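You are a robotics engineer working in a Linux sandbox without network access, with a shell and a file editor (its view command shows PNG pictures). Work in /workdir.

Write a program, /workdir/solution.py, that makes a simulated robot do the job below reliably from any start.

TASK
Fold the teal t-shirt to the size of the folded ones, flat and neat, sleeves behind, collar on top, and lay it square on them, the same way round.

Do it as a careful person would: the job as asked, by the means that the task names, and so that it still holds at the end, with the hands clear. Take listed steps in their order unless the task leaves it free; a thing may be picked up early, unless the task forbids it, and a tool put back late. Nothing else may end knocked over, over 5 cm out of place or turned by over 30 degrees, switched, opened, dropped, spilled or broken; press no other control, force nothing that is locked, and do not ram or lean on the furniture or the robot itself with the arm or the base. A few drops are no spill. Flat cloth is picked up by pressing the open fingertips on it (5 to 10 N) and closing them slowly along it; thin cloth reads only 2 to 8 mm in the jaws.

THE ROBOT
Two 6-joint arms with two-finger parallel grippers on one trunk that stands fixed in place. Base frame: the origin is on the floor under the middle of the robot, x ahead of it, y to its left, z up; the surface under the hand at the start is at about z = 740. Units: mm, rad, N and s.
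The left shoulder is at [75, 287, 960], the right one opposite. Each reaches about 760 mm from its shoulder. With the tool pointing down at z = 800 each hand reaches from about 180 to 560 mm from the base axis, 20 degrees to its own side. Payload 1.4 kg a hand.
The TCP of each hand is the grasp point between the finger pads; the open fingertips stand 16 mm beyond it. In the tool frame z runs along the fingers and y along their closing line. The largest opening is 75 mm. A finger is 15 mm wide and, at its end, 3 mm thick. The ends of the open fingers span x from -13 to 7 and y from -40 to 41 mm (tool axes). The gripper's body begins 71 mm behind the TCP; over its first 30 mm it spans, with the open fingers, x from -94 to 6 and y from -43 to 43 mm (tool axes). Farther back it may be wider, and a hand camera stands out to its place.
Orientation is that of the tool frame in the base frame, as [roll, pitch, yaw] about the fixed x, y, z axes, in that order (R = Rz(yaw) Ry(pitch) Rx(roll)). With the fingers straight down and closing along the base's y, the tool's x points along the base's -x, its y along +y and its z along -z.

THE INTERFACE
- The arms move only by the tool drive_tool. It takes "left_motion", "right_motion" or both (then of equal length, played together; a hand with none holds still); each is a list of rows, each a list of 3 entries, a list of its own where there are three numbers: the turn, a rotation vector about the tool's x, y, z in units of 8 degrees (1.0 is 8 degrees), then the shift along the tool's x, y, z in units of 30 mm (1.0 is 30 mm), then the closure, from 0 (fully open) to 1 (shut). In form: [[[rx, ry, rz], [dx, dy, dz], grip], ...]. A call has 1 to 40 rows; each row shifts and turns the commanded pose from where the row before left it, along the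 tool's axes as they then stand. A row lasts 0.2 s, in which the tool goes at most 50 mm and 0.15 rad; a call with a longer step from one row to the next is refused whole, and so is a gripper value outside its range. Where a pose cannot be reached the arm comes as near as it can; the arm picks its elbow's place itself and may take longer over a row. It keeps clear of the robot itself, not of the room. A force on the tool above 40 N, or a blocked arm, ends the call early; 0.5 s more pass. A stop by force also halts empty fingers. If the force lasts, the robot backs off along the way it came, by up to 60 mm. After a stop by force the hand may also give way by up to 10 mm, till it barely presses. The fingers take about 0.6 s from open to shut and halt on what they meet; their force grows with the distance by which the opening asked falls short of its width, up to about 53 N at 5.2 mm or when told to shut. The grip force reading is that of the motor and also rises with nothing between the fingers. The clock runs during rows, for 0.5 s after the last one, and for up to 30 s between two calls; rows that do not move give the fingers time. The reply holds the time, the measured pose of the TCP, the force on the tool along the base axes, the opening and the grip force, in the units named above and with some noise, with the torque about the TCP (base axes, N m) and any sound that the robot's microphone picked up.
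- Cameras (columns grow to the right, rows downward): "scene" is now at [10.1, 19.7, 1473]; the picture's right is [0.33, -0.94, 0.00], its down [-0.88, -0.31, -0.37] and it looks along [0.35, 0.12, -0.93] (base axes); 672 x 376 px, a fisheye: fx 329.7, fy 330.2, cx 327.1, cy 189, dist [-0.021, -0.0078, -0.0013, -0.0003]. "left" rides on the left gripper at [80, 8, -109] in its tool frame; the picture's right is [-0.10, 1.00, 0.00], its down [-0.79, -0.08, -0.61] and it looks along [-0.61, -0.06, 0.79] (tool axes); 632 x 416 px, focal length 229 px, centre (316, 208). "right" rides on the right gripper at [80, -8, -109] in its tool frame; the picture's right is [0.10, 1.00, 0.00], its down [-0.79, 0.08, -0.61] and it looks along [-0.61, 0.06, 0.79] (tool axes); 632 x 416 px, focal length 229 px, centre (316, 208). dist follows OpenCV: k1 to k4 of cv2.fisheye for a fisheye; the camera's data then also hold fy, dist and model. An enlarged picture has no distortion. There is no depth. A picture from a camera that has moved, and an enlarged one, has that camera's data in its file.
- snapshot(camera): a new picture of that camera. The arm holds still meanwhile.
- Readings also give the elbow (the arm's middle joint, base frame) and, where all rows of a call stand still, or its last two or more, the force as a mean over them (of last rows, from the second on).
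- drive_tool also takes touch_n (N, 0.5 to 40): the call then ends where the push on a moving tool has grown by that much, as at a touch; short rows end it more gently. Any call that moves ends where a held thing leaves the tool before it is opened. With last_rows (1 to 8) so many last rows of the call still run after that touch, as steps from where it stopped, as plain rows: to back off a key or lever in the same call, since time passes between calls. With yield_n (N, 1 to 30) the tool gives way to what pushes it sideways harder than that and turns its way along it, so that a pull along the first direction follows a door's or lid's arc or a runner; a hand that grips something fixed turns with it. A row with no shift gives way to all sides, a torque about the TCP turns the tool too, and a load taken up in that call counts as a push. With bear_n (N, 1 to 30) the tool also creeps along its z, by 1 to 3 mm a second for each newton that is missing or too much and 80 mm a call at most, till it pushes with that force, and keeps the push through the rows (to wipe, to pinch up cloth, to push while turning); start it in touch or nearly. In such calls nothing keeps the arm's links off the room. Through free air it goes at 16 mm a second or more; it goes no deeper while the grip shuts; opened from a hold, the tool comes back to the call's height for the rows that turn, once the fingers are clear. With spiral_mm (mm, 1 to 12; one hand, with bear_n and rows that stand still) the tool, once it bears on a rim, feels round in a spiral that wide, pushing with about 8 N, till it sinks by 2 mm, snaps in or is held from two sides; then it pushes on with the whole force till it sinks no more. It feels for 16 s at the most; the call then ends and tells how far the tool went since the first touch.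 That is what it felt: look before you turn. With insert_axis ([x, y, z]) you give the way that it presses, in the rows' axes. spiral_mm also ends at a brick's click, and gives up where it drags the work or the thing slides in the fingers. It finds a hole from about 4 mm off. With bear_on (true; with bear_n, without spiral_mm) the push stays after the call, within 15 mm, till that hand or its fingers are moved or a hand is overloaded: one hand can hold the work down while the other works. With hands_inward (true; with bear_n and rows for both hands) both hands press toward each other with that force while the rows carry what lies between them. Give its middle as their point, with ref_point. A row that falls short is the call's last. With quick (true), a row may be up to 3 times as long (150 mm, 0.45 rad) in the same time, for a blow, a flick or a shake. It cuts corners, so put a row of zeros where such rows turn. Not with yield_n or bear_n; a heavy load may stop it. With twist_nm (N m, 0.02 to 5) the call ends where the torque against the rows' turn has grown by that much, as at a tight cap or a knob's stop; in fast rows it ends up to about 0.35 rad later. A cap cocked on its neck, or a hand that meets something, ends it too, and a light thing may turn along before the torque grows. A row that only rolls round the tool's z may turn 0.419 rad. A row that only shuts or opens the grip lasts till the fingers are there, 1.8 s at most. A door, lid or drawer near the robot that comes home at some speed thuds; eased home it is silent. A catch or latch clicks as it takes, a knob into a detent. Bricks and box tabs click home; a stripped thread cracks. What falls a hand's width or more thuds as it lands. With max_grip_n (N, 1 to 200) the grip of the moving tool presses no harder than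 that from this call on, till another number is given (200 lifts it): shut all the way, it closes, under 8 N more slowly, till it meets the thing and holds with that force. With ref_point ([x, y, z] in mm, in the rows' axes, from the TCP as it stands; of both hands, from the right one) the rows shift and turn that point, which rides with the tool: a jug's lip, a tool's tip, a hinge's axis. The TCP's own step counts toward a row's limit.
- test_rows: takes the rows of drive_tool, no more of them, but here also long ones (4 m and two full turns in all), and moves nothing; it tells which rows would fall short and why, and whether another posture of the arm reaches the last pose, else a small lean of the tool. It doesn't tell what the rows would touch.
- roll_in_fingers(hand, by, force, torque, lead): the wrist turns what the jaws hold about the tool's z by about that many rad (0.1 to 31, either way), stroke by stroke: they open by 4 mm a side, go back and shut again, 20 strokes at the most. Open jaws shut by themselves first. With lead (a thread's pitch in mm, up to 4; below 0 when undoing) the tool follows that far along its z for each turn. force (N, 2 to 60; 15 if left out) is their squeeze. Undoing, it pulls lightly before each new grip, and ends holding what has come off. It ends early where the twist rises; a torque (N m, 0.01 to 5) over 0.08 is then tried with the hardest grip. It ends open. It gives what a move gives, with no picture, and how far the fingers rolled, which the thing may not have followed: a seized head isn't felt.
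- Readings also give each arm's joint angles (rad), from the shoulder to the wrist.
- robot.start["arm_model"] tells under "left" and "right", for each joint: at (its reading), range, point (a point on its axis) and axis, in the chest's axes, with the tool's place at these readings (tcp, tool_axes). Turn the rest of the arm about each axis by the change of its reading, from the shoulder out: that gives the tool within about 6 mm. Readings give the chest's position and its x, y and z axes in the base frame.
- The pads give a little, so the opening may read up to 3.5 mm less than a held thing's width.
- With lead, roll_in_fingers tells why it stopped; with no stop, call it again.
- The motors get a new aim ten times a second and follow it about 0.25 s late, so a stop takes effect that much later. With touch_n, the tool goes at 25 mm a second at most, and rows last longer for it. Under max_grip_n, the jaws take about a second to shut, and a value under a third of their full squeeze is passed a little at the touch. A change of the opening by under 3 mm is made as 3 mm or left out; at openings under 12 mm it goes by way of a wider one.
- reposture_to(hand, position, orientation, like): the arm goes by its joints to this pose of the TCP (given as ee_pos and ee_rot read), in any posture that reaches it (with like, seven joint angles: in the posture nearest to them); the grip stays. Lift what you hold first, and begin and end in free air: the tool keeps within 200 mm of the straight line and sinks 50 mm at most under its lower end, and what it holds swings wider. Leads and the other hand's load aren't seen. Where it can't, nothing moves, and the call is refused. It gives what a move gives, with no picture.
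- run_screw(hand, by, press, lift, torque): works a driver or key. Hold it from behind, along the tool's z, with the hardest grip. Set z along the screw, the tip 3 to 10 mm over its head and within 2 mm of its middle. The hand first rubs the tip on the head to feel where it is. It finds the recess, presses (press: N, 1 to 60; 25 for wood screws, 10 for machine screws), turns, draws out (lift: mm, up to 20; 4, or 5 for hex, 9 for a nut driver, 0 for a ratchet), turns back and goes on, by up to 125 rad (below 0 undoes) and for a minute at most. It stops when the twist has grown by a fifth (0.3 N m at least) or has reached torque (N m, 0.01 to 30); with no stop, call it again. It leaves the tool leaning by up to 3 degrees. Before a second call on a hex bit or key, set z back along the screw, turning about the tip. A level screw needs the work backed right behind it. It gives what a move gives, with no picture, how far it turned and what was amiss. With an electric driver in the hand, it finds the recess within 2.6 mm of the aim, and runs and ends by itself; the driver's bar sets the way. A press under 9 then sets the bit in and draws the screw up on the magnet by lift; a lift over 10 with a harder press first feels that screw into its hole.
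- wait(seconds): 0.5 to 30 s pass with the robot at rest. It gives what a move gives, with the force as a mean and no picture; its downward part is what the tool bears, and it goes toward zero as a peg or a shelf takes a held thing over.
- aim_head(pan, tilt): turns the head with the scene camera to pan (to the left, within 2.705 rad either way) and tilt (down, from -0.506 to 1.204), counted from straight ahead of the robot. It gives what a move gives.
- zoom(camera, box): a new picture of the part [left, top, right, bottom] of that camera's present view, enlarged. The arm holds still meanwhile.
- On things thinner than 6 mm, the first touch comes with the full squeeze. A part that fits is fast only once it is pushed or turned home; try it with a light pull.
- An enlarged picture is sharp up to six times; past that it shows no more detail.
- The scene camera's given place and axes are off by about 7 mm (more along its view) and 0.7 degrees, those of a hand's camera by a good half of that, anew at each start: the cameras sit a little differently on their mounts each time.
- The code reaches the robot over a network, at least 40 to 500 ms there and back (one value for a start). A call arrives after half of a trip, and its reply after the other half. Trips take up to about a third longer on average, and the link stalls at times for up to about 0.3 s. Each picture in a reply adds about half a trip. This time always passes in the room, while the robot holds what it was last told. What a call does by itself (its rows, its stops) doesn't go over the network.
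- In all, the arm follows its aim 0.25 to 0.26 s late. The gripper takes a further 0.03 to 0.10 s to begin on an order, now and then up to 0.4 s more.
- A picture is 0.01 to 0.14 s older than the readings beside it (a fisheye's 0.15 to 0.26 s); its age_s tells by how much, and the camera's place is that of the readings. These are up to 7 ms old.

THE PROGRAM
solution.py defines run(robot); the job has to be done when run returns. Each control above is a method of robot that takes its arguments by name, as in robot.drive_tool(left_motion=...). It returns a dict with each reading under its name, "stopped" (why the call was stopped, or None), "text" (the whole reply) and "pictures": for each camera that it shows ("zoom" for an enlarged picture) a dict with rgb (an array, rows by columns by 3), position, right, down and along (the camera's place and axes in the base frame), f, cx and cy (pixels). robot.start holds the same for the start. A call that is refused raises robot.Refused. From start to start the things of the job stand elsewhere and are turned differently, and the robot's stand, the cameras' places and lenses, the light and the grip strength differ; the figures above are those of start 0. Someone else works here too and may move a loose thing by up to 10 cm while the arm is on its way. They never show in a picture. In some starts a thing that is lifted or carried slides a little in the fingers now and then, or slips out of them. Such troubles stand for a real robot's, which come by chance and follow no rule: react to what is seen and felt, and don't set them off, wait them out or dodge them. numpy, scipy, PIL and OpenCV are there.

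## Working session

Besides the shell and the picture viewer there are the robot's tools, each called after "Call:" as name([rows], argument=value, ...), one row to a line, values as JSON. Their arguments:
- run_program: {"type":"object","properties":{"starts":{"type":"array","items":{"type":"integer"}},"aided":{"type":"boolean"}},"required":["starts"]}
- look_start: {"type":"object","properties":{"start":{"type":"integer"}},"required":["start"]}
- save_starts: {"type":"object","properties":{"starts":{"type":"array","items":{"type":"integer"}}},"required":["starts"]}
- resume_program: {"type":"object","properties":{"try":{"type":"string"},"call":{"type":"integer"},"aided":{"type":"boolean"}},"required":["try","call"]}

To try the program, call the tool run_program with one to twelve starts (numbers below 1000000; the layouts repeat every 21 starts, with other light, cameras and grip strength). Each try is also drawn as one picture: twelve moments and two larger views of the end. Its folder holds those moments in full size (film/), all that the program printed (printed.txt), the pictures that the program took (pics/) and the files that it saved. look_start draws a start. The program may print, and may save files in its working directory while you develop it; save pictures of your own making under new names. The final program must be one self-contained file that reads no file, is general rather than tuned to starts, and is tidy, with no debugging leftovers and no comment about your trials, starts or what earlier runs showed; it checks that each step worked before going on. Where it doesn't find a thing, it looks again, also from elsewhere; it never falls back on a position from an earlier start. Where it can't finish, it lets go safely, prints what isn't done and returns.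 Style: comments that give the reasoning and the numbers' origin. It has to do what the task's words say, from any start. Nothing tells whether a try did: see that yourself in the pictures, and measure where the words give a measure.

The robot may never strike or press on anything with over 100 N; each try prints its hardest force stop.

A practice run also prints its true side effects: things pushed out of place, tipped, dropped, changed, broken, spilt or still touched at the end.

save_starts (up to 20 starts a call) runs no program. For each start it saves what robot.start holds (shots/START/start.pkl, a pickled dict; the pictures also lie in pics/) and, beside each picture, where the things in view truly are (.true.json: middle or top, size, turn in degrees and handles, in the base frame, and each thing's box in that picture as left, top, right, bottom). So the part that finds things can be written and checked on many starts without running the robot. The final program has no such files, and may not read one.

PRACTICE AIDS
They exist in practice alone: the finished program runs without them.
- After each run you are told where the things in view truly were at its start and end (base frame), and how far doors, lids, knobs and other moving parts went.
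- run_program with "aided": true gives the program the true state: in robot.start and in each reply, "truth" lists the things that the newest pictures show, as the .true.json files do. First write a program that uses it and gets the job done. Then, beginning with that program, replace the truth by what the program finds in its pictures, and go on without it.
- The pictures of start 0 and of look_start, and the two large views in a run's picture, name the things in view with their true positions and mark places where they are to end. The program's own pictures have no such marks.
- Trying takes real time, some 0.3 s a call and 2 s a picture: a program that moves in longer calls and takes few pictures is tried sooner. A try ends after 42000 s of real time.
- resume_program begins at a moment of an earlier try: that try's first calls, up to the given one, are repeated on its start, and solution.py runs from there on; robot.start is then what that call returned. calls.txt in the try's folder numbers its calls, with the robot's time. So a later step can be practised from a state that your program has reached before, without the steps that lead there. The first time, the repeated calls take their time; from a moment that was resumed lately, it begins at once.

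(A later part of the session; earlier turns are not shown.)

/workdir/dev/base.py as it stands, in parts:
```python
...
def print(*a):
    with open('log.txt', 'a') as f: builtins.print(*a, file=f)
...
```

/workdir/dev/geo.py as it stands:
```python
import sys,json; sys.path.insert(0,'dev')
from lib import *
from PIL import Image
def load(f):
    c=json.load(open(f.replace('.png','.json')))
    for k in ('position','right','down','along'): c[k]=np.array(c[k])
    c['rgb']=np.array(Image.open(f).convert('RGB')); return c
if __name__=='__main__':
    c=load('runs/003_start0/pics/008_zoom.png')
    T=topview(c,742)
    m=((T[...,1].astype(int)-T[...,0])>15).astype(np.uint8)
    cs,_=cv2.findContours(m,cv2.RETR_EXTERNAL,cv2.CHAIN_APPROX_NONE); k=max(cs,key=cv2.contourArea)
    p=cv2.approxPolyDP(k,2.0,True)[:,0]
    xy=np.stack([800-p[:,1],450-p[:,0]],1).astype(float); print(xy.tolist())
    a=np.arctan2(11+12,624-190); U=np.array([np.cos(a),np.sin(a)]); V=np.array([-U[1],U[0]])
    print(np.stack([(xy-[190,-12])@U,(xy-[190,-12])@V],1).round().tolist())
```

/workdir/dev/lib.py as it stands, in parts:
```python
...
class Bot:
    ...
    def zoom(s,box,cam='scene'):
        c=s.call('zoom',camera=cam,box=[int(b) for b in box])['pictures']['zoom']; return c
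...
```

```bash
cd /workdir && cat dev/base.py
```

```text
import time
import cv2
import numpy as np
from scipy import ndimage
from scipy.optimize import least_squares, minimize
from scipy.spatial.transform import Rotation

import os, builtins
START = int(os.getcwd().rsplit('start', 1)[1]) if 'start' in os.getcwd() and os.getcwd()[-1].isdigit() else 0
TRY = int(os.path.basename(os.getcwd())[:3]) if os.path.basename(os.getcwd())[:3].isdigit() else 0
def print(*a):
    with open('log.txt', 'a') as f: builtins.print(*a, file=f)
def say(*a):
    print(*a); builtins.print(*a)
np.set_printoptions(precision=1, suppress=True, linewidth=170)
HANDS = ('left', 'right')
SIDE = {'left': 1, 'right': -1}
UP = np.array([0., 0., 1.])
TABLE = 740.
CLOTH = 744.
TIP = 16.


FLIP = np.diag([-1., 1., -1.])


class Trouble(Exception):
    pass


def attitude(yaw, pitch=0., roll=0.):
    return Rotation.from_euler('ZXY', [yaw, roll, -pitch], degrees=True).as_matrix() @ FLIP


def angles(R):
    yaw, roll, pitch = Rotation.from_matrix(R @ FLIP).as_euler('ZXY', degrees=True)
    return np.array([yaw, -pitch, roll])


def rotvec(R):
    return Rotation.from_matrix(R).as_rotvec()


def rotmat(v):
    return Rotation.from_rotvec(v).as_matrix()


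class Frame:
    def __init__(self, origin, angle):
        self.origin, self.angle = np.array([origin[0], origin[1], 0.]), angle
        c, s = np.cos(np.radians(angle)), np.sin(np.radians(angle))
        self.u, self.v = np.array([c, s, 0.]), np.array([-s, c, 0.])

    def at(self, u, v, z=0.):
        return self.origin + u * self.u + v * self.v + z * UP

    def local(self, p):
        d = np.asarray(p)[..., :2] - self.origin[:2]
        return np.stack([d @ self.u[:2], d @ self.v[:2]], -1)


BASE = {'left': np.array([60., 300., 960.]), 'right': np.array([60., -300., 960.])}
UPPER, FORE = 264., 252.2
BODY = np.array([(x, y, z) for x in (6, -94) for y in (-43, 43) for z in (-71, -101, -130)]
                + [(x, y, z) for x in (65, 95) for y in (-22, 22) for z in (-95, -125)]
                + [(-3, y, -35) for y in (-14, 14)], float)
PLATE_X, PLATE_Z = 167., 852.


def margins(hand, tip, R, floor):
    x, z = R[:, 0], R[:, 2]
    tcp = tip - TIP * z
    wrist = tcp - 166.3 * z - 44 * x - BASE[hand]
    out = np.array([wrist[0], wrist[1], 0.]) / np.hypot(wrist[0], wrist[1])
    dip = np.arctan2(z @ out, z[2]) % (2 * np.pi)
    r, h = wrist @ out - 74 * np.sin(dip) - 20, wrist[2] - 74 * np.cos(dip)
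    span = np.hypot(r, h)
    elbow = np.arccos(np.clip((span ** 2 - UPPER ** 2 - FORE ** 2) / (2 * UPPER * FORE), -1, .995))
    shoulder = np.arctan2(r, h) - np.arctan2(FORE * np.sin(elbow), UPPER + FORE * np.cos(elbow))
    bend = dip - shoulder - elbow - np.arctan2(60, 245)
    x0 = np.cos(dip) * out - np.sin(dip) * UP
    roll = np.arctan2(np.cross(x0, x) @ z, x0 @ x)
    body = tcp + BODY @ R.T
    dx, dz = body[:, 0] - PLATE_X, body[:, 2] - PLATE_Z
    plate = np.where((dx > 0) & (dz > 0), np.hypot(dx, dz), np.maximum(dx, dz))
    return np.concatenate([[(UPPER + FORE - span - 16) / 200, 1.466 - abs(bend), 1.98 - abs(roll)],
                           (plate - 24) / 200, (body[:-2, 2] - floor) / 200])


def feasible(hand, tips, want, weights=(1, 1, 1), floor=750., guess=None, bias=None):
    want, weights = np.radians(want), np.array(weights, float)
    shift, turn = bias or (np.zeros(3), np.eye(3))

    def room(d):
        R = attitude(*np.degrees(want + d))
        return np.concatenate([margins(hand, t - shift, turn.T @ R, floor) for t in tips])

    d = np.zeros(3)
    if room(d).min() < 0:
        d = minimize(lambda d: (weights * d * d).sum() / weights.max(), d if guess is None else np.radians(guess) - want, method='SLSQP',
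                     constraints={'type': 'ineq', 'fun': room}, bounds=[(-1.5, 1.5)] * 3,
                     options={'maxiter': 80, 'ftol': 1e-8}).x
        if room(d).min() < -.01: print('  nosolve', hand, tips[0], np.degrees(d), room(d).argmin(), round(room(d).min(), 2))
    return np.degrees(want + d)


class Arms:
    def __init__(self, robot):
        self.robot, self.state = robot, robot.start
        self.aim = {h: self.reading(h) for h in HANDS}
        self.opening = {h: self.width(h) if self.state[h + '_finger_force'] < 8 else 0. for h in HANDS}
        self.bias = {h: (np.zeros(3), np.eye(3)) for h in HANDS}
        self.goal = dict(self.aim)
        self.n = 0; self.verbose = False

    def call(self, name, **args):
        reply = getattr(self.robot, name)(**args); self.n += 1
        if 'left_ee_pos' in reply:
            self.state = reply
        return reply

    def width(self, h):
        return self.state[h + '_gripper_width']

    def reading(self, h):
        R = Rotation.from_euler('xyz', self.state[h + '_ee_rot']).as_matrix()
        return np.array(self.state[h + '_ee_pos']) + TIP * R[:, 2], R

    def actual(self, h):
        (tip, R), (shift, turn) = self.reading(h), self.bias[h]
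        return tip + shift, turn @ R

    def planned(self, h):
        (tip, R), (shift, turn) = self.aim[h], self.bias[h]
        return tip + shift, turn @ R

    def show(self, tag, hs=HANDS):
        f = lambda v: ','.join(f'{x:.0f}' for x in v)
        o = f"[{self.n} t={self.state['clock']:.0f}] {tag}"
        for h in hs:
            T, R = self.actual(h); P, S = self.planned(h)
            o += f" | {h[0]} {f(T)} a{f(angles(R))} e{f(T-P)} r{f(np.degrees(rotvec(R@S.T)))} F{f(self.state[h+'_contact_force'])} w{self.width(h)}"
        print(o)

    def rows(self, paths, step, turn_step):
        """paths: hand -> [(tip, R, opening)]"""
        count = max(map(len, paths.values()))
        last = {h: self.aim[h] for h in paths}
        rows, poses = {h: [] for h in paths}, {h: [] for h in paths}
        for k in range(count):
            nxt = {}
            for h, path in paths.items():
                tip, R, opening = path[min(k, len(path) - 1)]
                shift, turn = self.bias[h]
                nxt[h] = (tip - shift, turn.T @ R, self.opening[h] if opening is None else opening)
            parts = 1 + int(max(max(np.linalg.norm(nxt[h][0] - last[h][0]) / step,
                                    np.linalg.norm(rotvec(last[h][1].T @ nxt[h][1])) / turn_step) for h in paths))
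            for h in paths:
                (T0, R0), (T1, R1, opening) = last[h], nxt[h]
                spin = rotvec(R0.T @ R1) / parts
                for j in range(1, parts + 1):
                    T, R = T0 + (T1 - T0) * j / parts, R0 @ rotmat(spin * j)
                    Tp, Rp = last[h]
                    shift = Rp.T @ (T - TIP * R[:, 2] - Tp + TIP * Rp[:, 2])
                    rows[h].append([(spin / np.radians(8)).tolist(), (shift / 30).tolist(), float(np.clip(1 - opening / 75, 0, 1))])
                    poses[h].append((T, R, opening))
                    last[h] = (T, R)
        return rows, poses

    def clear(self, paths):
        every = 1 + max(map(len, paths.values())) // 38
        rows = self.rows({h: path[:-1:every] + path[-1:] for h, path in paths.items()}, 1000, 3)[0]
        text = self.call('test_rows', **{h + '_motion': rows[h] for h in paths})['text']
        if 'fall short' in text: print('   test:', text[:300])
        return 'would fall short' not in text

    def drive(self, paths, step=45., turn_step=.13, tag='', **options):
        rows, poses = self.rows(paths, step, turn_step)
        total = len(next(iter(rows.values())))
        for i in range(0, total, 40):
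            reply = self.call('drive_tool', **{h + '_motion': rows[h][i:i + 40] for h in paths}, **options)
            short = bool(reply['stopped']) or 'out of reach' in reply['text']
            for h in paths:
                T, R, self.opening[h] = poses[h][min(i + 40, total) - 1]
                self.aim[h] = (T, R)
            std = ('clock', 'left_', 'right_', 'chest', 'head pan', 'left joints allow', 'right joints allow')
            ex = [l[:220] for l in reply['text'].split('\n') if not l.startswith(std + ('hardest', 'stops so'))]
            if self.verbose or ex: self.show(tag, list(paths))
            for e in ex: print('    !', e)
            if short or 'bear_n' in options:
                for h in paths:
                    self.aim[h] = self.reading(h)
            if short:
                return False
        return True

    def settle(self, goals, tolerance=2.5, tries=2, axes=(1, 1, 1)):
        for _ in range(tries):
            paths = {}
            for h, (tip, R) in goals.items():
                (T, S), (Tp, Sp) = self.actual(h), self.planned(h)
                miss, skew = (tip - T) * axes, rotvec(R @ S.T)
                if np.linalg.norm(miss) > tolerance or np.linalg.norm(skew) > .02:
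                    paths[h] = [(Tp + miss, rotmat(skew) @ Sp, None)]
            if not paths:
                return
            self.drive(paths, tag='settle')

    def track(self, paths, parts, tag=''):
        count = len(next(iter(paths.values())))
        ends = np.linspace(0, count, parts + 1).astype(int)
        lag = None
        for i, k in zip(ends, ends[1:]):
            new = {h: .8 * np.clip(self.planned(h)[0] - self.actual(h)[0], -25, 25) for h in paths}
            lag = lag or new
            self.must({h: [(T + lag[h] + (new[h] - lag[h]) * min(1, (j + 1) / 3), R, w) for j, (T, R, w) in enumerate(path[i:k])] for h, path in paths.items()}, tag=tag)
            lag = new
            print('   track', tag, *[self.actual(h)[0] - path[k - 1][0] for h, path in paths.items()])

    def plan(self, ways, weights=(1, 1, 1), floor=750.):
        """ways: hand -> [(tip, (yaw, pitch, roll), opening)]"""
        paths = {}
        for h, way in ways.items():
            paths[h], guess = [], None
            for tip, want, opening in way:
                guess = feasible(h, [tip], want, weights, floor, guess, self.bias[h])
                paths[h].append((tip, attitude(*guess), opening))
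        return paths

    def follow(self, ways, **options):
        return self.drive(self.plan(ways), **options)

    def travel(self, goals, tag='travel'):
        """goals: hand -> (tip, angles, opening); by an arc round the arm's own base"""
        ways = {}
        for h, (tip, want, opening) in goals.items():
            start, R = self.planned(h)
            first = angles(R)
            z0, z1 = (complex(*(p - BASE[h])[:2]) for p in (start, tip))
            way = []
            if abs(z1 - z0) > 70:
                high = [max(p[2], CRUISE) for p in (start, tip)]
                if start[2] < CRUISE - 20:
                    way.append((np.array([*start[:2], CRUISE]), first, None))
                for t in np.linspace(0, 1, 2 + int(abs(z1 - z0) / 80))[1:]:
                    z = np.interp(t, (0, 1), np.abs([z0, z1])) * np.exp(1j * np.interp(t, (0, 1), np.angle([z0, z1])))
                    way.append((np.array([*(BASE[h][:2] + [z.real, z.imag]), np.interp(t, (0, 1), high)]), first + (np.array(want) - first) * t, opening))
            ways[h] = way
        paths = self.plan(ways)
        for h, (tip, want, opening) in goals.items():
            paths[h].append((tip, attitude(*feasible(h, [tip], want, bias=self.bias[h])), opening))
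        self.must(paths, tag=tag)

    def must(self, paths, **options):
        if not self.drive(paths, **options):
            raise Trouble('a move was cut short ' + options.get('tag', ''))

    def park(self, hands=HANDS):
        self.travel({h: (*PARK[h], None) for h in hands}, tag='park')


CRUISE = 850.
PARK = {'left': (np.array([290., 440., 880.]), (0, 0, 0)), 'right': (np.array([270., -620., 880.]), (-30, 0, 0))}


def project(cam, points):
    d = np.asarray(points, float) - cam['position']
    x, y, z = d @ cam['right'], d @ cam['down'], d @ cam['along']
    if cam.get('model') == 'fisheye':
        r = np.hypot(x, y) + 1e-9
        t, k = np.arctan2(r, z), cam['dist']
        t = t * (1 + k[0] * t ** 2 + k[1] * t ** 4 + k[2] * t ** 6 + k[3] * t ** 8)
        return np.stack([cam['cx'] + cam['f'] * t * x / r, cam['cy'] + cam['fy'] * t * y / r], -1)
    return np.stack([cam['cx'] + cam['f'] * x / z, cam['cy'] + cam['f'] * y / z], -1)


MAP_X, MAP_Y = np.arange(100., 900.), np.arange(-750., 650.)


def top_view(cam, z):
    X, Y = np.meshgrid(MAP_X, MAP_Y, indexing='ij')
    uv = project(cam, np.stack([X, Y, np.full_like(X, z)], -1)).astype(np.float32)
    return cv2.remap(cam['rgb'], uv[..., 0], uv[..., 1], cv2.INTER_LINEAR)


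def square(n):
    return np.ones((n, n), np.uint8)


def segment(rgb):
    """Returns the teal mask and where nothing dark hides its border."""
    f = cv2.GaussianBlur(rgb, (3, 3), 0).astype(np.float32)
    red, cool = f[..., 0], (f[..., 1] + f[..., 2]) / 2
    table = red > .75 * np.percentile(red[red > 0], 90)
    mask = cool > 1.36 * np.median(cool[table] / red[table]) * red + 3
    dark = ~mask & (red < .42 * np.median(red[table]))
    dark = cv2.dilate(cv2.erode(dark.astype(np.uint8), square(7)), square(21))
    return cv2.morphologyEx(mask.astype(np.uint8), cv2.MORPH_OPEN, square(3)), dark == 0


def yellow_spots(rgb):
    yellow = cv2.morphologyEx((rgb[..., 2] < .52 * rgb[..., 0]).astype(np.uint8), cv2.MORPH_OPEN, square(5))
    _, _, stats, centres = cv2.connectedComponentsWithStats(yellow)
    area = stats[:, cv2.CC_STAT_AREA]
    return np.array([centres[k] for k in np.argsort(-area) if 220 < area[k] < 6000]).reshape(-1, 2)


class Outline:
    def __init__(self, cam, z, thick=2.):
        self.heights, self.view = (z - thick / 2, z + thick / 2), top_view(cam, z)
        mask, clear = segment(self.view)
        mask = cv2.morphologyEx(mask, cv2.MORPH_CLOSE, square(5))
        rim = max(cv2.findContours(mask, cv2.RETR_EXTERNAL, cv2.CHAIN_APPROX_NONE)[0], key=cv2.contourArea)
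        self.mask = cv2.drawContours(np.zeros_like(mask), [rim], 0, 1, -1)
        rim = rim[:, 0]
        self.points = np.stack([MAP_X[rim[:, 1]], MAP_Y[rim[:, 0]]], 1)
        self.clear = clear[rim[:, 1], rim[:, 0]]
        self.field = ndimage.gaussian_filter(cv2.distanceTransform(1 - self.mask, cv2.DIST_L2, 5) - cv2.distanceTransform(self.mask, cv2.DIST_L2, 5), 1.5)
        spots = yellow_spots(top_view(cam, self.heights[1]))[:, ::-1] + [MAP_X[0], MAP_Y[0]]
        self.sun = spots[self.distance(spots) < -40][:1]

    def distance(self, p):
        return ndimage.map_coordinates(self.field, [p[..., 0] - MAP_X[0], p[..., 1] - MAP_Y[0]], order=1, mode='nearest')


def sightlines(cam, p):
    rays = cam['along'] + np.outer((p[:, 0] - cam['cx']) / cam['f'], cam['right']) + np.outer((p[:, 1] - cam['cy']) / cam['f'], cam['down'])
    return rays / np.linalg.norm(rays, axis=1)[:, None]


def register(cam, tip, outline, prior):
    mask, clear = segment(cam['rgb'])
    rims = [k[:, 0] for k in cv2.findContours(mask, cv2.RETR_EXTERNAL, cv2.CHAIN_APPROX_NONE)[0] if cv2.contourArea(k) > 200]
    if not rims:
        return None
    p = np.vstack(rims)
    p = p[clear[p[:, 1], p[:, 0]] & (p.min(1) > 2) & (p[:, 0] < mask.shape[1] - 3) & (p[:, 1] < mask.shape[0] - 3)][::3]
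    rays = sightlines(cam, p)

    def hits(x, rays, z):
        turn = rotmat(x[3:])
        eye, r = tip + turn @ (cam['position'] - tip) + x[:3], rays @ turn.T
        reach = (z - eye[2]) / np.minimum(r[:, 2], -.05)
        return eye + r * reach[:, None], reach, -r[:, 2]

    def gaps(x):
        return np.minimum(*(outline.distance(hits(x, rays, z)[0]) for z in outline.heights))

    x = np.concatenate([prior[0], rotvec(prior[1])])
    ground, reach, steep = hits(x, rays, outline.heights[0])
    use = (ground[:, 0] > 205) & (steep > .15)
    rays, sigma = rays[use], (.7 + (reach / cam['f'] + np.ptp(outline.heights) / 8) / np.maximum(steep, .1))[use]
    if len(rays) < 30:
        return None
    spots = sightlines(cam, yellow_spots(cam['rgb']))
    sun = [ray for ray in spots for p in outline.sun if np.linalg.norm(hits(x, ray[None], outline.heights[1])[0][0, :2] - p) < 60][:1]

    def mark(x):
        return ((hits(x, np.array(sun), outline.heights[1])[0][:, :2] - outline.sun) / [1.5, 7]).ravel() if sun else []

    spread, expect = np.array([15, 15, 5, .05, .05, .05]), np.array([0, 0, 3, 0, 0, 0])
    share = np.sqrt(40 / max(len(rays), 120))
    for scale in (30, 10, 3, 1.5, 1):
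        weight = share / sigma / np.hypot(1, gaps(x) / sigma / scale)
        fit = least_squares(lambda x: np.concatenate([gaps(x) * weight, mark(x), (x - expect) / spread]), x,
                            x_scale=spread, jac='3-point', max_nfev=15)
        x = fit.x
    miss = np.median(abs(gaps(x) / sigma))
    sd = np.sqrt(np.diag(np.linalg.inv(fit.jac.T @ fit.jac)))
    print(f'   reg d{x[:3]} r{np.degrees(x[3:])} miss {miss:.2f} n{len(rays)} sd{sd[:3]}{np.degrees(sd[3:])} sun{mark(x)}')
    return (x[:3], rotmat(x[3:])), miss


PILE_TOP = 782.


def find_pile(cam):
    view = top_view(cam, PILE_TOP - 9)
    f = cv2.GaussianBlur(view, (5, 5), 0).astype(np.float32) + 1
    red, blue = f[..., 0], f[..., 2]
    table = red > .75 * np.percentile(red[red > 5], 90)
    pale = (blue / red > 1.11 * np.median((blue / red)[table])) & (red > .55 * np.median(red[table]))
    pale = cv2.morphologyEx(cv2.morphologyEx(pale.astype(np.uint8), cv2.MORPH_CLOSE, square(5)), cv2.MORPH_OPEN, square(15))
    best = None
    for rim in cv2.findContours(pale, cv2.RETR_EXTERNAL, cv2.CHAIN_APPROX_NONE)[0]:
        p = np.stack([MAP_X[rim[:, 0, 1]], MAP_Y[rim[:, 0, 0]]], 1)
        centre, size, angle = cv2.minAreaRect(p.astype(np.float32))
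        fill = cv2.contourArea(rim) / (size[0] * size[1] + 1)
        if 150 < min(size) and max(size) < 290 and fill > .8 and (best is None or fill > best[0]):
            f = Frame(centre, (angle + 45) % 90 - 45)
            best = fill, f, np.ptp(f.local(p), axis=0)
    return best, view, pale
```

```bash
cd /workdir && cat dev/job.py
```

```text
class Job:
    span = (-360, 440); depth = (190, 780)
    widths = []

    def __init__(self, robot):
        self.arms = Arms(robot)
        self.scene = None

    def look(self, z=743., thick=2.):
        a = self.arms
        uv = project(self.scene, [(x, y, z) for x in self.depth for y in self.span])
        lo, hi = np.maximum(uv.min(0), 0), np.minimum(uv.max(0), [671, 375])
        cam = a.call('zoom', camera='scene', box=[int(k) for k in (*lo, *hi)])['pictures']['zoom']
        self.shirt = Outline(cam, z, thick)
        return self.shirt

    def see_plate(self):
        near = abs(MAP_X - PLATE_X) < 32
        view = top_view(self.scene, PLATE_Z)[near][:, abs(MAP_Y) < 200].max(2)
        edge = MAP_X[near][np.argmax(np.diff(np.median(view, axis=1)))] + .5
        self.hem_x = 244 + 1.1 * (edge - PLATE_X)
        print('  plate', edge)

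    def see_pile(self):
        r = self.arms.call('snapshot', camera='scene'); self.scene = r['pictures']['scene']; self.truth(r)
        found = find_pile(self.scene)[0]
        if found is None:
            raise Trouble('no pile')
        _, pile, size = found
        self.pile = Frame(pile.origin, pile.angle - 1.5)
        print('  pile', self.pile.origin, round(self.pile.angle, 1), size)
        return self.pile

    def sight(self, h):
        a = self.arms
        cam = a.call('snapshot', camera=h)['pictures'][h]
        found = register(cam, a.reading(h)[0], self.shirt, a.bias[h])
        if found and found[1] < 1:
            a.bias[h] = found[0]
            return True
        return False

    def pinch(self, spots, width=40., force=8., rows=12, z=CLOTH, tries=3, least=1.5):
        "spots: hand -> (point, attitude, way further onto the cloth); gives where the hands landed"
        a = self.arms
        todo, landed = list(spots), {}
        for h in todo:
            a.bias[h] = (a.bias[h][0] * [1, 1, 0], np.eye(3))
        for attempt in range(tries):
            tips = {h: np.array([*spots[h][0][:2], z]) + 5 * attempt * spots[h][2] for h in todo}
            pose = lambda h, high, level: feasible(h, [tips[h] + high * UP], spots[h][1], (5, 1, level), bias=a.bias[h])
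            a.travel({h: (tips[h] + 55 * UP, pose(h, 55, 3), width) for h in todo}, tag='over')
            for h in todo:
                self.sight(h)
            low = {h: attitude(*pose(h, 14, 30)) for h in todo}
            low = {h: (tips[h] + 14 * UP - 8 * R[:, 2] * [1, 1, 0], R) for h, R in low.items()}
            a.must({h: [(T, R, width)] for h, (T, R) in low.items()}, step=20, tag='near')
            a.settle(low, axes=(1, 1, 0))
            a.must({h: [(*a.planned(h), width)] * 6 for h in todo}, bear_n=force + attempt, tag='bear')
            for h in todo:
                landed[h] = a.actual(h)[0]
                print('   landed', h, a.actual(h)[0] - tips[h], angles(a.actual(h)[1]), angles(low[h][1]))
            for _ in range(4):
                now = max(a.width(h) for h in todo)
                steps = np.linspace(now, 0, int(now / width * rows) + 2)[1:]
                if a.drive({h: [(*a.planned(h), w) for w in (*steps, 0, 0)] for h in todo}, bear_n=force + attempt, tag='pinch'):
                    break
            a.show('PINCH', todo); print('   crept', *[a.actual(h)[0] - landed[h] for h in todo])
            self.widths += [a.width(h) for h in todo]
            for h in todo:
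                a.bias[h] = (a.bias[h][0] + UP * (z - a.actual(h)[0][2]), a.bias[h][1])
            todo = [h for h in todo if not least < a.width(h) < 14]
            if not todo:
                return landed
            a.must({h: [(a.planned(h)[0] + UP * d, a.planned(h)[1], w) for d, w in ((8, 0), (16, width), (30, width))] for h in todo}, tag='again')
        raise Trouble('no hold')

    def edge_frame(self, side):
        """frame with origin at the middle of the hem, along the side seam of that side; and the sleeve tip"""
        p = self.shirt.points
        corner = p[np.argmax(p @ [-1, side])]
        seam = p[(p[:, 0] > corner[0] + 15) & (p[:, 0] < corner[0] + 200) & (abs(p[:, 1] - corner[1]) < 70)]
        dx, dy, x, y = cv2.fitLine(seam.astype(np.float32), cv2.DIST_HUBER, 0, .01, .01).ravel()
        f = Frame((x, y), np.degrees(np.arctan(dy / dx)))
        f = Frame(f.at(f.local(corner)[0], -side * 166), f.angle)
        uv = f.local(p)
        tip = uv[side * uv[:, 1] > (side * uv[:, 1]).max() - 3].mean(0)
        print('  frame', f.origin, round(f.angle, 1), 'tip', tip, 'top', uv[:, 0].max().round())
        return f, tip

    def profile(self, f, us=(20, 120, 220, 320, 400)):
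        uv = f.local(self.shirt.points)
        return f'u {uv[:, 0].min():.0f} {uv[:, 0].max():.0f} v ' + ' '.join(f'{uv[abs(uv[:, 0] - u) < 4, 1].min():.0f}:{uv[abs(uv[:, 0] - u) < 4, 1].max():.0f}' for u in us if (abs(uv[:, 0] - u) < 4).any())

    def hold_edge(self, f, near, far, z, width=40., lean=35., roll=0., least=1.5):
        a = self.arms
        spot = lambda u, v: (f.at(u, v), (f.angle, 0, roll), f.v)
        landed = self.pinch({'left': spot(*near)}, z=z, width=width, least=least)
        tip, R = a.planned('left')
        a.must(a.plan({'left': [(tip + 14 * UP * t, angles(R) + ((f.angle, -10, -lean) - angles(R)) * t, 0) for t in (.25, .5, .75, 1)]}), tag='lean')
        landed.update(self.pinch({'right': spot(*far)}, z=z, width=width, least=least))
        return {h: f.local(landed[h]) for h in HANDS}

    def let_go(self, sweep, sink, weights=(1, 1, 1), pause=True, opening=30):
        a = self.arms
        away = {}
        for h in HANDS:
            tip, R = a.planned(h)
            away[h] = [(tip + (sweep - UP * sink) * t, angles(R), opening) for t in (0, *np.linspace(.1, 1, 7))]
            away[h] += [(tip + sweep + UP * 45 * t, angles(R), opening) for t in (.5, 1)]
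        away = a.plan(away, weights)
        for i, k in ((0, 1), (1, 8), (8, 10)) if pause else ((1, 8), (8, 10)):
            a.drive({h: away[h][i:k] for h in HANDS}, tag='away')
        a.park()

    def place_shirt(self):
        for _ in range(3):
            f, _ = self.edge_frame(1)
            x, y = f.origin[:2]
            row = np.median(self.shirt.view[:int(self.shirt.points[:, 0].min() - MAP_X[0]) - 8, int(y - MAP_Y[0]) - 150:int(y - MAP_Y[0]) + 150].astype(float), axis=1)
            edge = MAP_X[np.flatnonzero(abs(row / row[-1] - 1).max(1) > .15).max(initial=0)]
            goal = max(self.hem_x, edge + 32)
            shift = np.array([goal - x, max(60 - y, 0), 0])
            print('  table edge', edge, 'goal', goal, 'shift', shift)
            if -28 < shift[0] < 10 and shift[1] < 30:
                return
            way = f.local(f.origin + shift) / np.linalg.norm(shift)
            spot = f.at(*([238, 0] + way * [130 if way[0] > 0 else 190, 135]))
            self.press_slide({'left': (spot, 0)}, CLOTH, shift * (1 + 10 / np.linalg.norm(shift)), 7)
            self.look()

    def fold_side(self, crease=99., high=35):
        a = self.arms
        f, tip = self.edge_frame(-1)
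        uv = self.hold_edge(f, (38, -166 + 8), (tip[0] - 8, tip[1] + 15), CLOTH)
        out = {h: -uv[h][1] - 18 for h in HANDS}
        r = {'right': out['right'] - crease - 14, 'left': max(out['left'] - crease - 4, 8)}
        to = Frame((f.origin[0], min(f.origin[1] - 20, 50)), min(f.angle, 0) - 1)
        to = Frame((to.origin[0] + (f.at(0, -150) - to.at(0, -150))[0], to.origin[1]), to.angle)
        def arc_of(h, k):
            k = .1 + .9 * k
            return to.at(uv[h][0], r[h] * (1 - np.cos(np.pi * k)) - out[h], CLOTH + 18 + (high - 18) * k + (.85 * r[h] + 8) * np.sin(np.pi * k))
        want = {'right': np.array([to.angle, 0, 0]), 'left': np.array([to.angle, -10, -35])}
        drag = {}
        n = int(max(np.linalg.norm(arc_of('right', 0) - a.planned('right')[0]) / 14, 6))
        for h in HANDS:
            p0, R = a.planned(h)
            drag[h] = [(p0 + (arc_of(h, 0) - p0) * [t, t, min(1, 3 * t)], angles(R) + (want[h] - angles(R)) * min(1, n * t / 6), 0) for t in np.linspace(0, 1, n + 1)[1:]]
        drag, arc = a.plan(drag), a.plan({h: [(arc_of(h, k), want[h], 0) for k in np.linspace(0, 1, 21)[1:]] for h in HANDS})
        a.must(drag, tag='drag'); a.settle({h: drag[h][-1][:2] for h in HANDS}, tries=1, tolerance=6)
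        a.must(arc, tag='fold'); a.settle({h: arc[h][-1][:2] for h in HANDS}, tries=1)
        self.let_go(70 * to.v, 13)
        return to

    def follow_collar(self, f, pull):
        """where the frame f has gone, from the rim of the shoulders"""
        before = self.shirt
        mask, clear = segment(self.look(745, 6).view)
        self.shirt = before
        rim = np.vstack(cv2.findContours(mask, cv2.RETR_LIST, cv2.CHAIN_APPROX_NONE)[0])[:, 0]
        rim = rim[clear[rim[:, 1], rim[:, 0]]][::2]
        p = np.stack([MAP_X[rim[:, 1]], MAP_Y[rim[:, 0]]], 1)
        guess = Frame(f.at(-pull, 0), f.angle)
        p = p[guess.local(p)[:, 0] > 335]
        def gaps(x):
            uv = Frame(guess.at(400 + x[0], x[1]), f.angle + x[2]).local(p) + [400, 0]
            return np.concatenate([before.distance(f.origin[:2] + uv @ [f.u[:2], f.v[:2]]), x * [.02, .2, 1]])
        fit = min((least_squares(gaps, [du, 0., 0.], loss='cauchy', f_scale=3, jac='3-point') for du in (-30., 0., 30.)), key=lambda fit: fit.cost)
        x = fit.x
        print('  collar', x, 'n', len(p), 'fit', np.percentile(abs(gaps(x)), [50, 80]).round(1))
        g = Frame(guess.at(400 + x[0], x[1]), f.angle + x[2])
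        return Frame(g.at(-400, 0), g.angle)

    def fold_hem(self, lift=200., high=42., short=55., lean=22., inset=20.):
        a = self.arms
        f, _ = self.edge_frame(1)
        p = f.local(self.shirt.points)
        top = p[:, 0].max()
        crease, upper = (np.median([p[abs(p[:, 0] - u - d) < 5, 1].min() for d in (0, 15, 30)]) for u in (25, 360))
        vs = {'left': 166 - inset, 'right': crease + inset}
        us = {h: p[(abs(p[:, 1] - vs[h]) < 6), 0].min() + 8 for h in HANDS}
        print('  hem', self.profile(f))
        landed = self.pinch({h: (f.at(us[h], vs[h]), (f.angle - SIDE[h] * 90, lean, 0), f.u) for h in HANDS}, z=CLOTH + 1)
        vs = {h: f.local(landed[h])[1] + SIDE[h] * 2 for h in HANDS}
        back = self.hem_x - f.origin[0]
        wide = {'left': lean + 3, 'right': 40}
        a.must(a.plan({h: [(f.at(us[h] + (back - us[h]) * t ** 2, vs[h], CLOTH + lift * t), (f.angle - SIDE[h] * 90, lean + (wide[h] - lean) * t, 0), 0) for t in np.linspace(0, 1, 14)[1:]] for h in HANDS}, (1, 1, .1)), tag='up')
        a.show('up')
        to = self.follow_collar(f, top - back - 305)
        end = top - short
        over = {}
        for h in HANDS:
            first = to.local(f.at(back, vs[h]))
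            over[h] = [(to.at(first[0] + (end - first[0]) * np.sin(np.pi / 2 * t) ** 1.5, np.interp(t, (0, .4), (first[1], vs[h] + upper - crease)), CLOTH + high + (lift - high) * np.cos(np.pi / 2 * max(0, t - .3) / .7)),
                        (to.angle - SIDE[h] * 90, np.interp(t, (0, .4), (wide[h], lean)), 0), 0) for t in np.linspace(0, 1, 24)[1:]]
        over = a.plan(over, (1, 1, .1))
        a.must(over, tag='over'); a.settle({h: over[h][-1][:2] for h in HANDS}, tries=1); a.show('over')
        self.let_go(55 * to.u, 12, (1, 1, .1))
        return to

    def crease_frame(self, f):
        p = f.local(self.shirt.points)
        us = np.linspace(p[:, 0].min() + 25, p[:, 0].max() - 45, 12)
        k, c = np.polyfit(us, [p[abs(p[:, 0] - u) < 5, 1].min() for u in us], 1)
        g = Frame(f.at(0, c), f.angle + np.degrees(k))
        p = g.local(self.shirt.points)
        fold = np.median([p[abs(p[:, 1] - v) < 5, 0].min() for v in range(30, 170, 20)])
        g = Frame(g.at(fold, 0), g.angle)
        p = g.local(self.shirt.points)
        print('  piece', g.origin, round(g.angle, 1), 'len', p[:, 0].max().round(), 'span', p[:, 1].max().round(), 'edge', np.array([p[abs(p[:, 0] - u) < 5, 1].min() for u in range(25, 200, 25)]))
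        return g, p[:, 0].max(), p[:, 1].max()

    def hold_crease(self, f, width=45., roll=5., lean=48.):
        f, length, span = self.crease_frame(f)
        p = f.local(self.shirt.points)
        near, far = ((u, p[abs(p[:, 0] - u) < 8, 1].min() + width / 2 - 12) for u in (26, length - 62))
        uv = self.hold_edge(f, near, far, CLOTH + 5, width, lean, roll)
        return {h: uv[h][0] - (length - 8) / 2 - SIDE[h] * 2 for h in HANDS}

    def lay(self, us, lean=48., drag=(-45., 265.), turn=(-100., 178.), end=(47., 58.), ahead=14., sweep=50., sink=12., hook=0., pause=True, opening=30):
        a, pile = self.arms, self.pile
        want = {'left': np.array([pile.angle, -10, -lean]), 'right': np.array([pile.angle, 0, hook])}
        at = lambda h, v, z, du=ahead: (pile.at(us[h] + du, v, PILE_TOP + z), want[h], 0)
        up = {}
        for h in HANDS:
            p0, R = a.planned(h)
            p1 = at(h, 130, drag[1] + 20)[0]
            up[h] = [(p0 + (p1 - p0) * [t ** 1.5, t ** 1.5, t], angles(R) + (want[h] - angles(R)) * min(1, 3 * t), 0) for t in np.linspace(0, 1, 20)[1:]]
        across = a.plan({h: [at(h, *((130, drag[1] + 20) + np.subtract(drag, (130, drag[1] + 20)) * t)) for t in np.linspace(0, 1, 16)[1:]] for h in HANDS})
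        down = a.plan({h: [at(h, *(drag + np.subtract(turn, drag) * t), ahead * (1 - t / 2)) for t in np.linspace(0, 1, 8)[1:]] for h in HANDS})
        arc = a.plan({h: [at(h, turn[0] + (end[0] - turn[0]) * np.sin(t), end[1] + (turn[1] - end[1]) * (np.cos(t) - .1 * np.sin(2 * t)), ahead / 2 * np.cos(t)) for t in np.linspace(0, np.pi / 2, 18)[1:]] for h in HANDS})
        up = a.plan(up)
        a.track(up, 1, 'up'); a.show('up')
        a.track(across, 2, 'across'); a.show('across')
        a.track(down, 1, 'down'); a.show('down'); self.see_packet(783)
        a.track(arc, 2, 'arc'); a.settle({h: arc[h][-1][:2] for h in HANDS}, tries=1); a.show('laid'); self.see_packet()
        self.let_go(sweep * pile.v, sink, pause=pause, opening=opening)

    def peek(self):
        a = self.arms
        r = a.call('snapshot', camera='scene')
        self.truth(r)

    def truth(self, r=None):
        r = r or self.arms.call('snapshot', camera='scene')
        T = r.get('truth')
        if not T: return
        T = {t['name']: t for t in (T['things'] if isinstance(T, dict) else T)}
        w, t = T.get('folded white t-shirt'), T.get('teal t-shirt')
        if w: self.white = Frame(w['centre'], (w['yaw'] + 45) % 90 - 45)
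        if not t: return
        f = self.white
        y = T.get('folded yellow t-shirt')
        print('  TRUE white', f.origin[:2], round(f.angle), 'yellow', y and (f.local(y['centre']), round((y['yaw'] + 45) % 90 - 45)), 'teal', f.local(t['centre']), 'neck', f.local(t['neck']), 'own', *f.local(t['own_corners']).round(), 'corners', *f.local(t['corners']).round(), 'top', t['top_z'], 'open', t['lies_open'])

    def press_slide(self, spots, z, shift, force, turn=0.):
        a = self.arms
        a.travel({h: (np.array([*p[:2], z + 40]), (yaw, 0, 0), 75) for h, (p, yaw) in spots.items()})
        low = a.plan({h: [(np.array([*p[:2], z + 12]), (yaw, 0, 0), 75)] for h, (p, yaw) in spots.items()}, (1, 1, 10))
        a.must(low, step=20, tag='low')
        a.must({h: [(*a.planned(h), 75)] * 6 for h in spots}, bear_n=force, tag='press'); a.show('press', list(spots))
        ts = np.linspace(0, 1, 2 + int(max(np.linalg.norm(shift) / 9, abs(turn) / 2)))[1:]
        a.drive(a.plan({h: [(a.planned(h)[0] + shift * t, (yaw + turn * t, 0, 0), 75) for t in ts] for h, (p, yaw) in spots.items()}, (1, 1, 10)), bear_n=force, tag='slide'); a.show('slid', list(spots))
        a.drive({h: [(a.planned(h)[0] + 45 * UP, a.planned(h)[1], 75)] for h in spots}, step=20)
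        a.park(list(spots))

    def fetch_pile(self):
        home = self.see_pile()
        x, y, _ = home.origin
        limit = lambda x: 300 - np.sqrt(722 ** 2 - (x - 152) ** 2) + 100
        gx = max(x - max(limit(x) - y, 0) * np.tan(np.radians(home.angle / 2)), self.hem_x + 70)
        goal = Frame((gx, max(y, limit(gx))), home.angle / 2)
        for _ in range(3):
            pile = self.pile
            shift, turn = goal.origin - pile.origin, goal.angle - pile.angle
            print('  shift', shift, round(turn))
            if shift[0] < 12 and shift[1] < 15 and np.linalg.norm(shift) < 40:
                break
            turn = np.clip(turn, *np.array([-1, 1]) * np.linalg.norm(shift) / 6)
            self.press_slide({'right': (pile.origin + [max(0, 300 - pile.origin[0]), 0, 0], pile.angle)}, PILE_TOP, shift * (1 + 10 / np.linalg.norm(shift)), 9, turn * 1.15)
            self.see_pile()
        return home

    def see_packet(self, z=795):
        x, y, _ = self.pile.origin
        self.span, self.depth = (y - 190, y + 190), (x - 190, x + 190)
        self.look(z)
        uv = self.pile.local(self.shirt.points)
        sides = lambda lo, hi: np.array([k(uv[(lo < uv[:, 0]) & (uv[:, 0] < hi), 1], initial=0) for k in (np.min, np.max)])
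        m = dict(top=uv[:, 0].max(), bottom=uv[abs(uv[:, 1]) < 40, 0].min(initial=0), far=sides(35, 95), mid=sides(-35, 35), near=sides(-85, -45), sun=self.pile.local(self.shirt.sun))
        print('  packet', *[f'{k} {np.round(v)}' for k, v in m.items()])
        return m

    def push(self, way, distance, turn):
        """way: direction in the pile's axes"""
        a, h, pile = self.arms, 'right', self.pile
        yaw, pitch, roll, opening, lead = {(0, -1): (90, -24, 0, 75, 95 + 14), (0, 1): (90, 24, 0, 75, 95 + 8), (-1, 0): (0, -10, 0, 40, 114 + 16), (1, 0): (90, 0, -18, 0, 114)}[way]
        def pose(s):
            f = Frame(pile.origin, pile.angle + turn * np.clip(s / distance, 0, 1))
            half = Frame(pile.origin, (pile.angle + f.angle) / 2)
            tip = half.at(*np.multiply(way, s), TABLE + 11) - lead * (f.at(*way) - f.origin)
            return tip, (f.angle + yaw, pitch, roll), opening
        a.bias[h] = (a.bias[h][0], np.eye(3))
        start, want, _ = pose(-35)
        a.travel({h: (start + 70 * UP, want, opening)})
        a.must(a.plan({h: [(start + 8 * UP, want, opening)]}, (10, 1, 3)), step=20, tag='beside')
        a.drive({h: [(*a.planned(h), opening)] * 5}, bear_n=5, tag='table'); a.show('table', [h])
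        a.bias[h] = (a.bias[h][0] + UP * (TABLE - a.actual(h)[0][2]), a.bias[h][1])
        path = a.plan({h: [pose(s) for s in np.linspace(-35, distance, 2 + int(distance / 9))]}, (10, 1, 3))
        a.must(path, tag='push'); a.show('pushed', [h]); print('   goal', path[h][-1][0])
        a.settle({h: path[h][-1][:2]}, tolerance=6, tries=1, axes=(1, 1, 0))
        back = a.planned(h)[0] - 30 * (pile.at(*way) - pile.origin)
        a.must(a.plan({h: [(back + z * UP, pose(distance)[1], opening) for z in (5, 70)]}), step=25, tag='off')
        a.park([h])
        return pose(distance)

    def return_pile(self, home):
        shape = self.pile.local(self.shirt.points[::8])
        for _ in range(4):
            u, v = self.pile.local(home.origin)
            print('  return', round(u), round(v), round(home.angle - self.pile.angle))
            if np.hypot(u, v) < 24:
                return True
            way, distance = ((0, int(np.sign(v))), abs(v)) if abs(v) > 20 or abs(v) > abs(u) else ((int(np.sign(u)), 0), abs(u))
            turn = np.clip(home.angle - self.pile.angle, -distance / 14, distance / 14) * (way[1] != 0)
            self.push(way, distance, turn)
            guess = self.pile = Frame(self.pile.at(*np.multiply(way, distance)), self.pile.angle + turn)
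            self.see_packet()
            def gaps(x):
                f = Frame(x, x[2])
                p = f.origin[:2] + shape @ [f.u[:2], f.v[:2]]
                return self.shirt.distance(p) * (p[:, 0] > 215)
            x = least_squares(gaps, [*guess.origin[:2], guess.angle], loss='soft_l1', diff_step=1e-3).x
            self.pile = Frame(x, x[2]); print('  pile now', x, 'miss', x - [*guess.origin[:2], guess.angle], 'fit', np.mean(abs(gaps(x))).round(1))
        return False
```

View /workdir/pics/sheet.png

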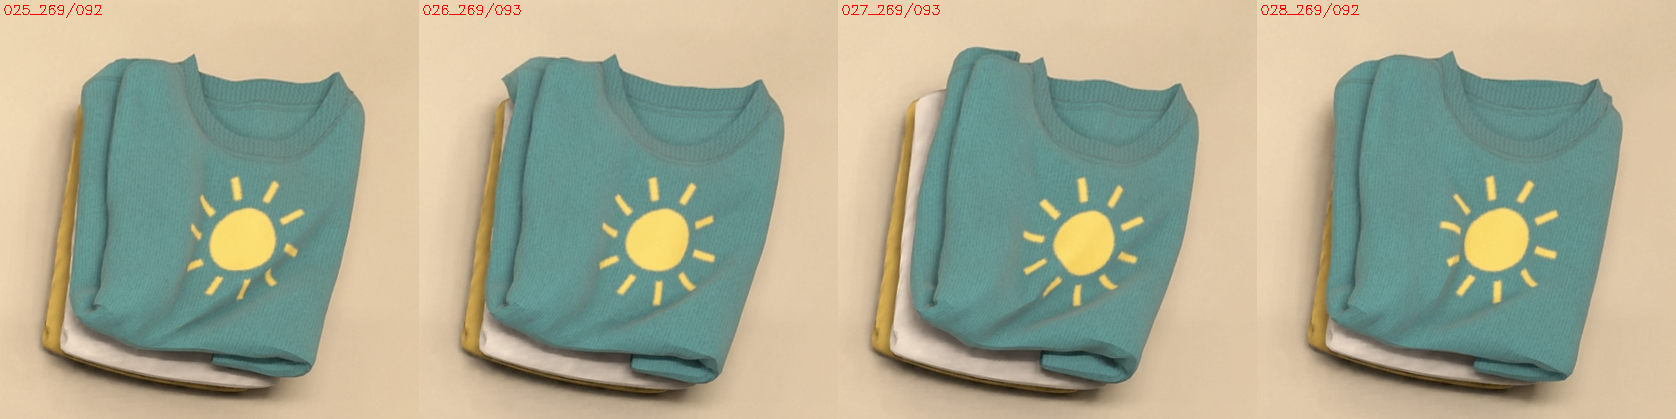

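```bash
cd /workdir && cat dev/x7.py dev/x8.py && cat dev/ends.py && ls runs/028_start269 runs/028_start269/film && cat runs/028_start269/log.txt && cat dev/coll.py
```

```text
def run(robot):
    t0 = time.time(); j = Job(robot); a = j.arms
    k, layout = divmod(START, 21)
    try:
        a.call('aim_head', pan=0., tilt=1.1); a.park(); j.see_pile(); j.see_plate(); j.look()
        j.place_shirt()
        to = j.fold_side(); j.span = (-250, 400); j.look(745, 6)
        to = j.fold_hem(); j.look(749, 14)
        home = j.fetch_pile()
        j.lay(to); j.see_packet(); j.truth()
    except Trouble as e:
        say('TROUBLE', e)
    say('real', round(time.time() - t0), j.widths)


def run(robot):
    t0 = time.time(); j = Job(robot); a = j.arms
    a.opening = {h: 0. for h in HANDS}
    a.bias = {'left': (np.array([-5.3, -4.2, 0]), rotmat(np.radians([-.2, -2, -3.4]))), 'right': (np.array([-8.6, 8.8, 0]), rotmat(np.radians([.6, .7, 2.3])))}
    a.bias['right'] = (a.bias['right'][0] + UP * (749 - a.actual('right')[0][2]), a.bias['right'][1])
    a.show('start')
    j.scene = a.call('snapshot', camera='scene')['pictures']['scene']; j.pile = Frame((359.8, -271.1), -8.9); j.white = Frame((372, -275), -9)
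    V = [dict(end=(25, 48), sweep=70), dict(end=(25, 40), sweep=70, sink=8), dict(end=(5, 60), sweep=90, sink=25), dict(end=(25, 45), sweep=70, pause=False, hook=20)][(TRY - 25) % 4]
    say(V)
    try:
        j.lay({'left': -83, 'right': 55}, **V); j.see_packet(); j.truth()
    except Trouble as e:
        say('TROUBLE', e)
    say('real', round(time.time() - t0), j.widths)
import sys,glob,os; sys.path.insert(0,'dev')
from geo import load,project
import numpy as np, cv2
# usage: ends.py run cols scale which z half : crops centred on the teal blob
run,cols,sc=sys.argv[1],int(sys.argv[2]),float(sys.argv[3]); which=eval(sys.argv[4]); z=float(sys.argv[5]); hx,hy=eval(sys.argv[6])
ims=[]
for d in sorted(glob.glob(f'runs/{run}*'),key=lambda d:(d[5:8],int(''.join(c for c in d.split('start')[1].split('_')[0] if c.isdigit())))):
    fs=sorted(glob.glob(d+'/pics/*zoom.png'))
    for w in which:
        if not -len(fs)<=w<len(fs): continue
        c=load(fs[w])
        def tv(x0,x1,y0,y1,sc):
            X,Y=np.meshgrid(np.arange(x1,x0,-1/sc),np.arange(y1,y0,-1/sc),indexing='ij')
            uv=project(c,np.stack([X,Y,X*0+z],-1)).astype(np.float32)
            return cv2.remap(c['rgb'],uv[...,0],uv[...,1],cv2.INTER_LINEAR),X,Y
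        im,X,Y=tv(150,800,-750,500,.3); m=im[...,1].astype(int)+im[...,2]>2.4*im[...,0]+10
        x,y=round(X[m].mean()),round(Y[m].mean())
        im=tv(x-hx,x+hx,y-hy,y+hy,sc)[0][:int(2*hx*sc)-1,:int(2*hy*sc)-1]; im=np.ascontiguousarray((255*(im/255.)**.75).astype(np.uint8))
        cv2.putText(im,d[5:].replace('start','')+'/'+os.path.basename(fs[w])[:3],(3,14),0,.45,(255,0,0),1); ims.append(im)
while len(ims)%cols: ims.append(ims[0]*0)
S=np.vstack([np.hstack(ims[i:i+cols]) for i in range(0,len(ims),cols)]); cv2.imwrite('pics/sheet.png',S[...,::-1]); print(S.shape)
runs/028_start269:
calls.txt
film
film.png
log.txt
pics
printed.txt
solution.py

runs/028_start269/film:
00_142s.png
01_150s.png
02_150s.png
03_150s.png
04_150s.png
05_160s.png
06_160s.png
07_169s.png
08_169s.png
09_175s.png
10_175s.png
11_175s.png
[0 t=150] start | l 350,-47,758 a-4,-9,-49 e0,0,0 r0,0,0 F0,1,2 w6.2 | r 483,-41,749 a-3,0,8 e0,0,0 r0,0,0 F-2,0,10 w6.8
{'end': (25, 45), 'sweep': 70, 'pause': False, 'hook': 20}
   track up [-0.2  0.2 -3.4] [-4.6  4.8 -7.6]
[2 t=155] up | l 312,-132,1064 a-11,-7,-49 e-0,0,-3 r-1,-2,-1 F-2,3,-4 w6.2 | r 443,-149,1059 a-12,8,23 e-5,5,-8 r-2,1,1 F2,2,2 w6.2
   track across [-1.4  1.8 -0.7] [-5.3  2.   3. ]
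   track across [ 0.3  1.4 -1.6] [-4.7  3.1  1.7]
[4 t=160] across | l 285,-303,1045 a-4,-1,-59 e-1,3,-4 r0,-1,-0 F-1,5,-3 w6.2 | r 416,-323,1049 a-14,9,20 e-12,8,-1 r-1,2,-0 F3,-1,2 w6.2
   track down [4.2 0.4 1. ] [0.  2.  7.7]
[5 t=162] down | l 273,-358,961 a-3,1,-59 e3,3,-2 r-0,-2,1 F-0,5,-1 w6.2 | r 406,-377,968 a-10,-1,19 e-9,8,7 r-1,2,-1 F-3,2,-1 w6.2
  packet top 299.0 bottom 0.0 far [-219.    0.] mid [-219.    0.] near [-148.    0.] sun []
   track arc [ 2.3 -4.9 -0.2] [-0.5 -4.2 -5.4]
   track arc [0.4 0.8 0.1] [-2.1 -2.1  1.3]
[9 t=167] laid | l 283,-235,826 a-10,-9,-48 e5,-3,-3 r-0,-2,1 F-3,3,2 w6.2 | r 417,-258,823 a-9,-0,19 e-10,-3,-2 r-2,2,1 F2,0,-0 w6.2
  packet top 137.0 bottom -109.0 far [-103.   49.] mid [-103.   29.] near [-95.  32.] sun [[-14. -29.]]
  packet top 113.0 bottom -109.0 far [-99. 107.] mid [-99. 101.] near [-95.  91.] sun [[-14. -23.]]
  TRUE white [ 372. -275.] -9 yellow (array([10.3, -1.4]), -11) teal [-7.7 -2.2] neck [ 97.  -24.1] own [100.  52.] [107. -39.] [ 5. 59.] [ 21. -39.] corners [-110.  -89.] [104. -97.] [ 91. 103.] [-95.  83.] top 818.0 open 0.29
real 227 []
import sys,pickle; sys.path.insert(0,'dev')
from lib import *
from scipy.optimize import minimize
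def balls(h,P,R):
    (az,q1,q3,q4,side,roll),m=ik(h,P,R); er=np.array([np.cos(az),np.sin(az),0]); ez=np.array([0,0,1.])
    d=lambda a:np.sin(a)*er+np.cos(a)*ez
    S=BASE[h]+20*er; E=S+264*d(q1); E2=E+60*d(q1+q3-np.pi/2); W=E2+245*d(q1+q3); p=q1+q3+q4; Y=W+74*d(p)
    t=lambda *v:P+R@np.array(v,float)
    seg=lambda A,B,n:np.array([A+(B-A)*k for k in np.linspace(0,1,n)])
    return [seg(S,E,8),seg(E2,W,8),seg(W,Y,3),seg(Y,Y+65*d(p-np.pi/2),3),seg(Y,t(-44,0,-110),3),
            np.array([t(x,y,-88) for x in (-75,-44,-12) for y in (-25,25)]),np.array([t(80,8 if h=='left' else -8,-115)]),np.array([t(-3,y,z) for y in (-36,36) for z in (8,-20,-50)])]
if __name__=='__main__':
    np.set_printoptions(precision=1)
    cmd,out=pickle.load(open('runs/007_start0/coll.pkl','rb'))
    D=[];y=[]
    for p,r in out[200:]:
        if r.startswith('every'): lab=0
        elif 'other arm' in r and ('no clear' in r or 'another' in r): lab=1
        else: continue
        Dm=np.full((8,8),1e9)
        for t in (1,.9,.8,.7):
            A,B=[balls(h,cmd[h][0]+(p[h][0]-cmd[h][0])*t,slerp(cmd[h][1],p[h][1],t)) for h in H]
            Dm=np.minimum(Dm,[[np.linalg.norm(a[:,None]-b[None],axis=-1).min() for b in B] for a in A])
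        D.append(Dm); y.append(lab)
    D=np.array(D);y=np.array(y); print(len(y),y.mean())
    r0=np.array([45,40,45,40,40,25,22,10.])
    cl=lambda r:(D-r[:,None]-r[None]).min((1,2))
    f=lambda r:np.logaddexp(0,(2*y-1)*cl(r)/4).sum()+((r-r0)**2).sum()/200
    r=minimize(f,r0,method='Powell').x; c=cl(r); print(r,((c<0)!=y).mean(),np.sort(c[y==1])[-8:],np.sort(c[y==0])[:8])
    D=[];y=[]
    for p,rr in out[:200]:
        lab=0 if rr.startswith('every') else 1
        if lab and 'no clear' not in rr: continue
        A=balls('right',*p['right'])
        D.append([np.hypot(np.maximum(a[:,0]-167,0),np.maximum(a[:,2]-852,0)+np.maximum(822-a[:,2],0)).min() for a in A]); y.append(lab)
    D=np.array(D);y=np.array(y); c=(D-r).min(1); print(y.mean(),((c<0)!=y).mean(),np.sort(c[y==1])[-8:],np.sort(c[y==0])[:8])
    for k in np.argsort(-c*y)[:6]: print(D[k]-r)
```

```bash
cd /workdir && ls runs/028_start269/pics | head -30; cat runs/028_start269/printed.txt | head -30; python3 -c "
from PIL import Image
im=Image.open('runs/028_start269/film.png'); print(im.size)
im=Image.open('runs/028_start269/film/11_175s.png'); print(im.size)
import glob
f=sorted(glob.glob('runs/028_start269/pics/*zoom.png'))[-1]; print(Image.open(f).size)
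"
```

```text
077_scene.json
077_scene.png
083_zoom.json
083_zoom.png
087_zoom.json
087_zoom.png
092_zoom.json
092_zoom.png
093_scene.json
093_scene.png
{'end': (25, 45), 'sweep': 70, 'pause': False, 'hook': 20}
real 227 []
(1280, 1000)
(640, 400)
(672, 672)
```

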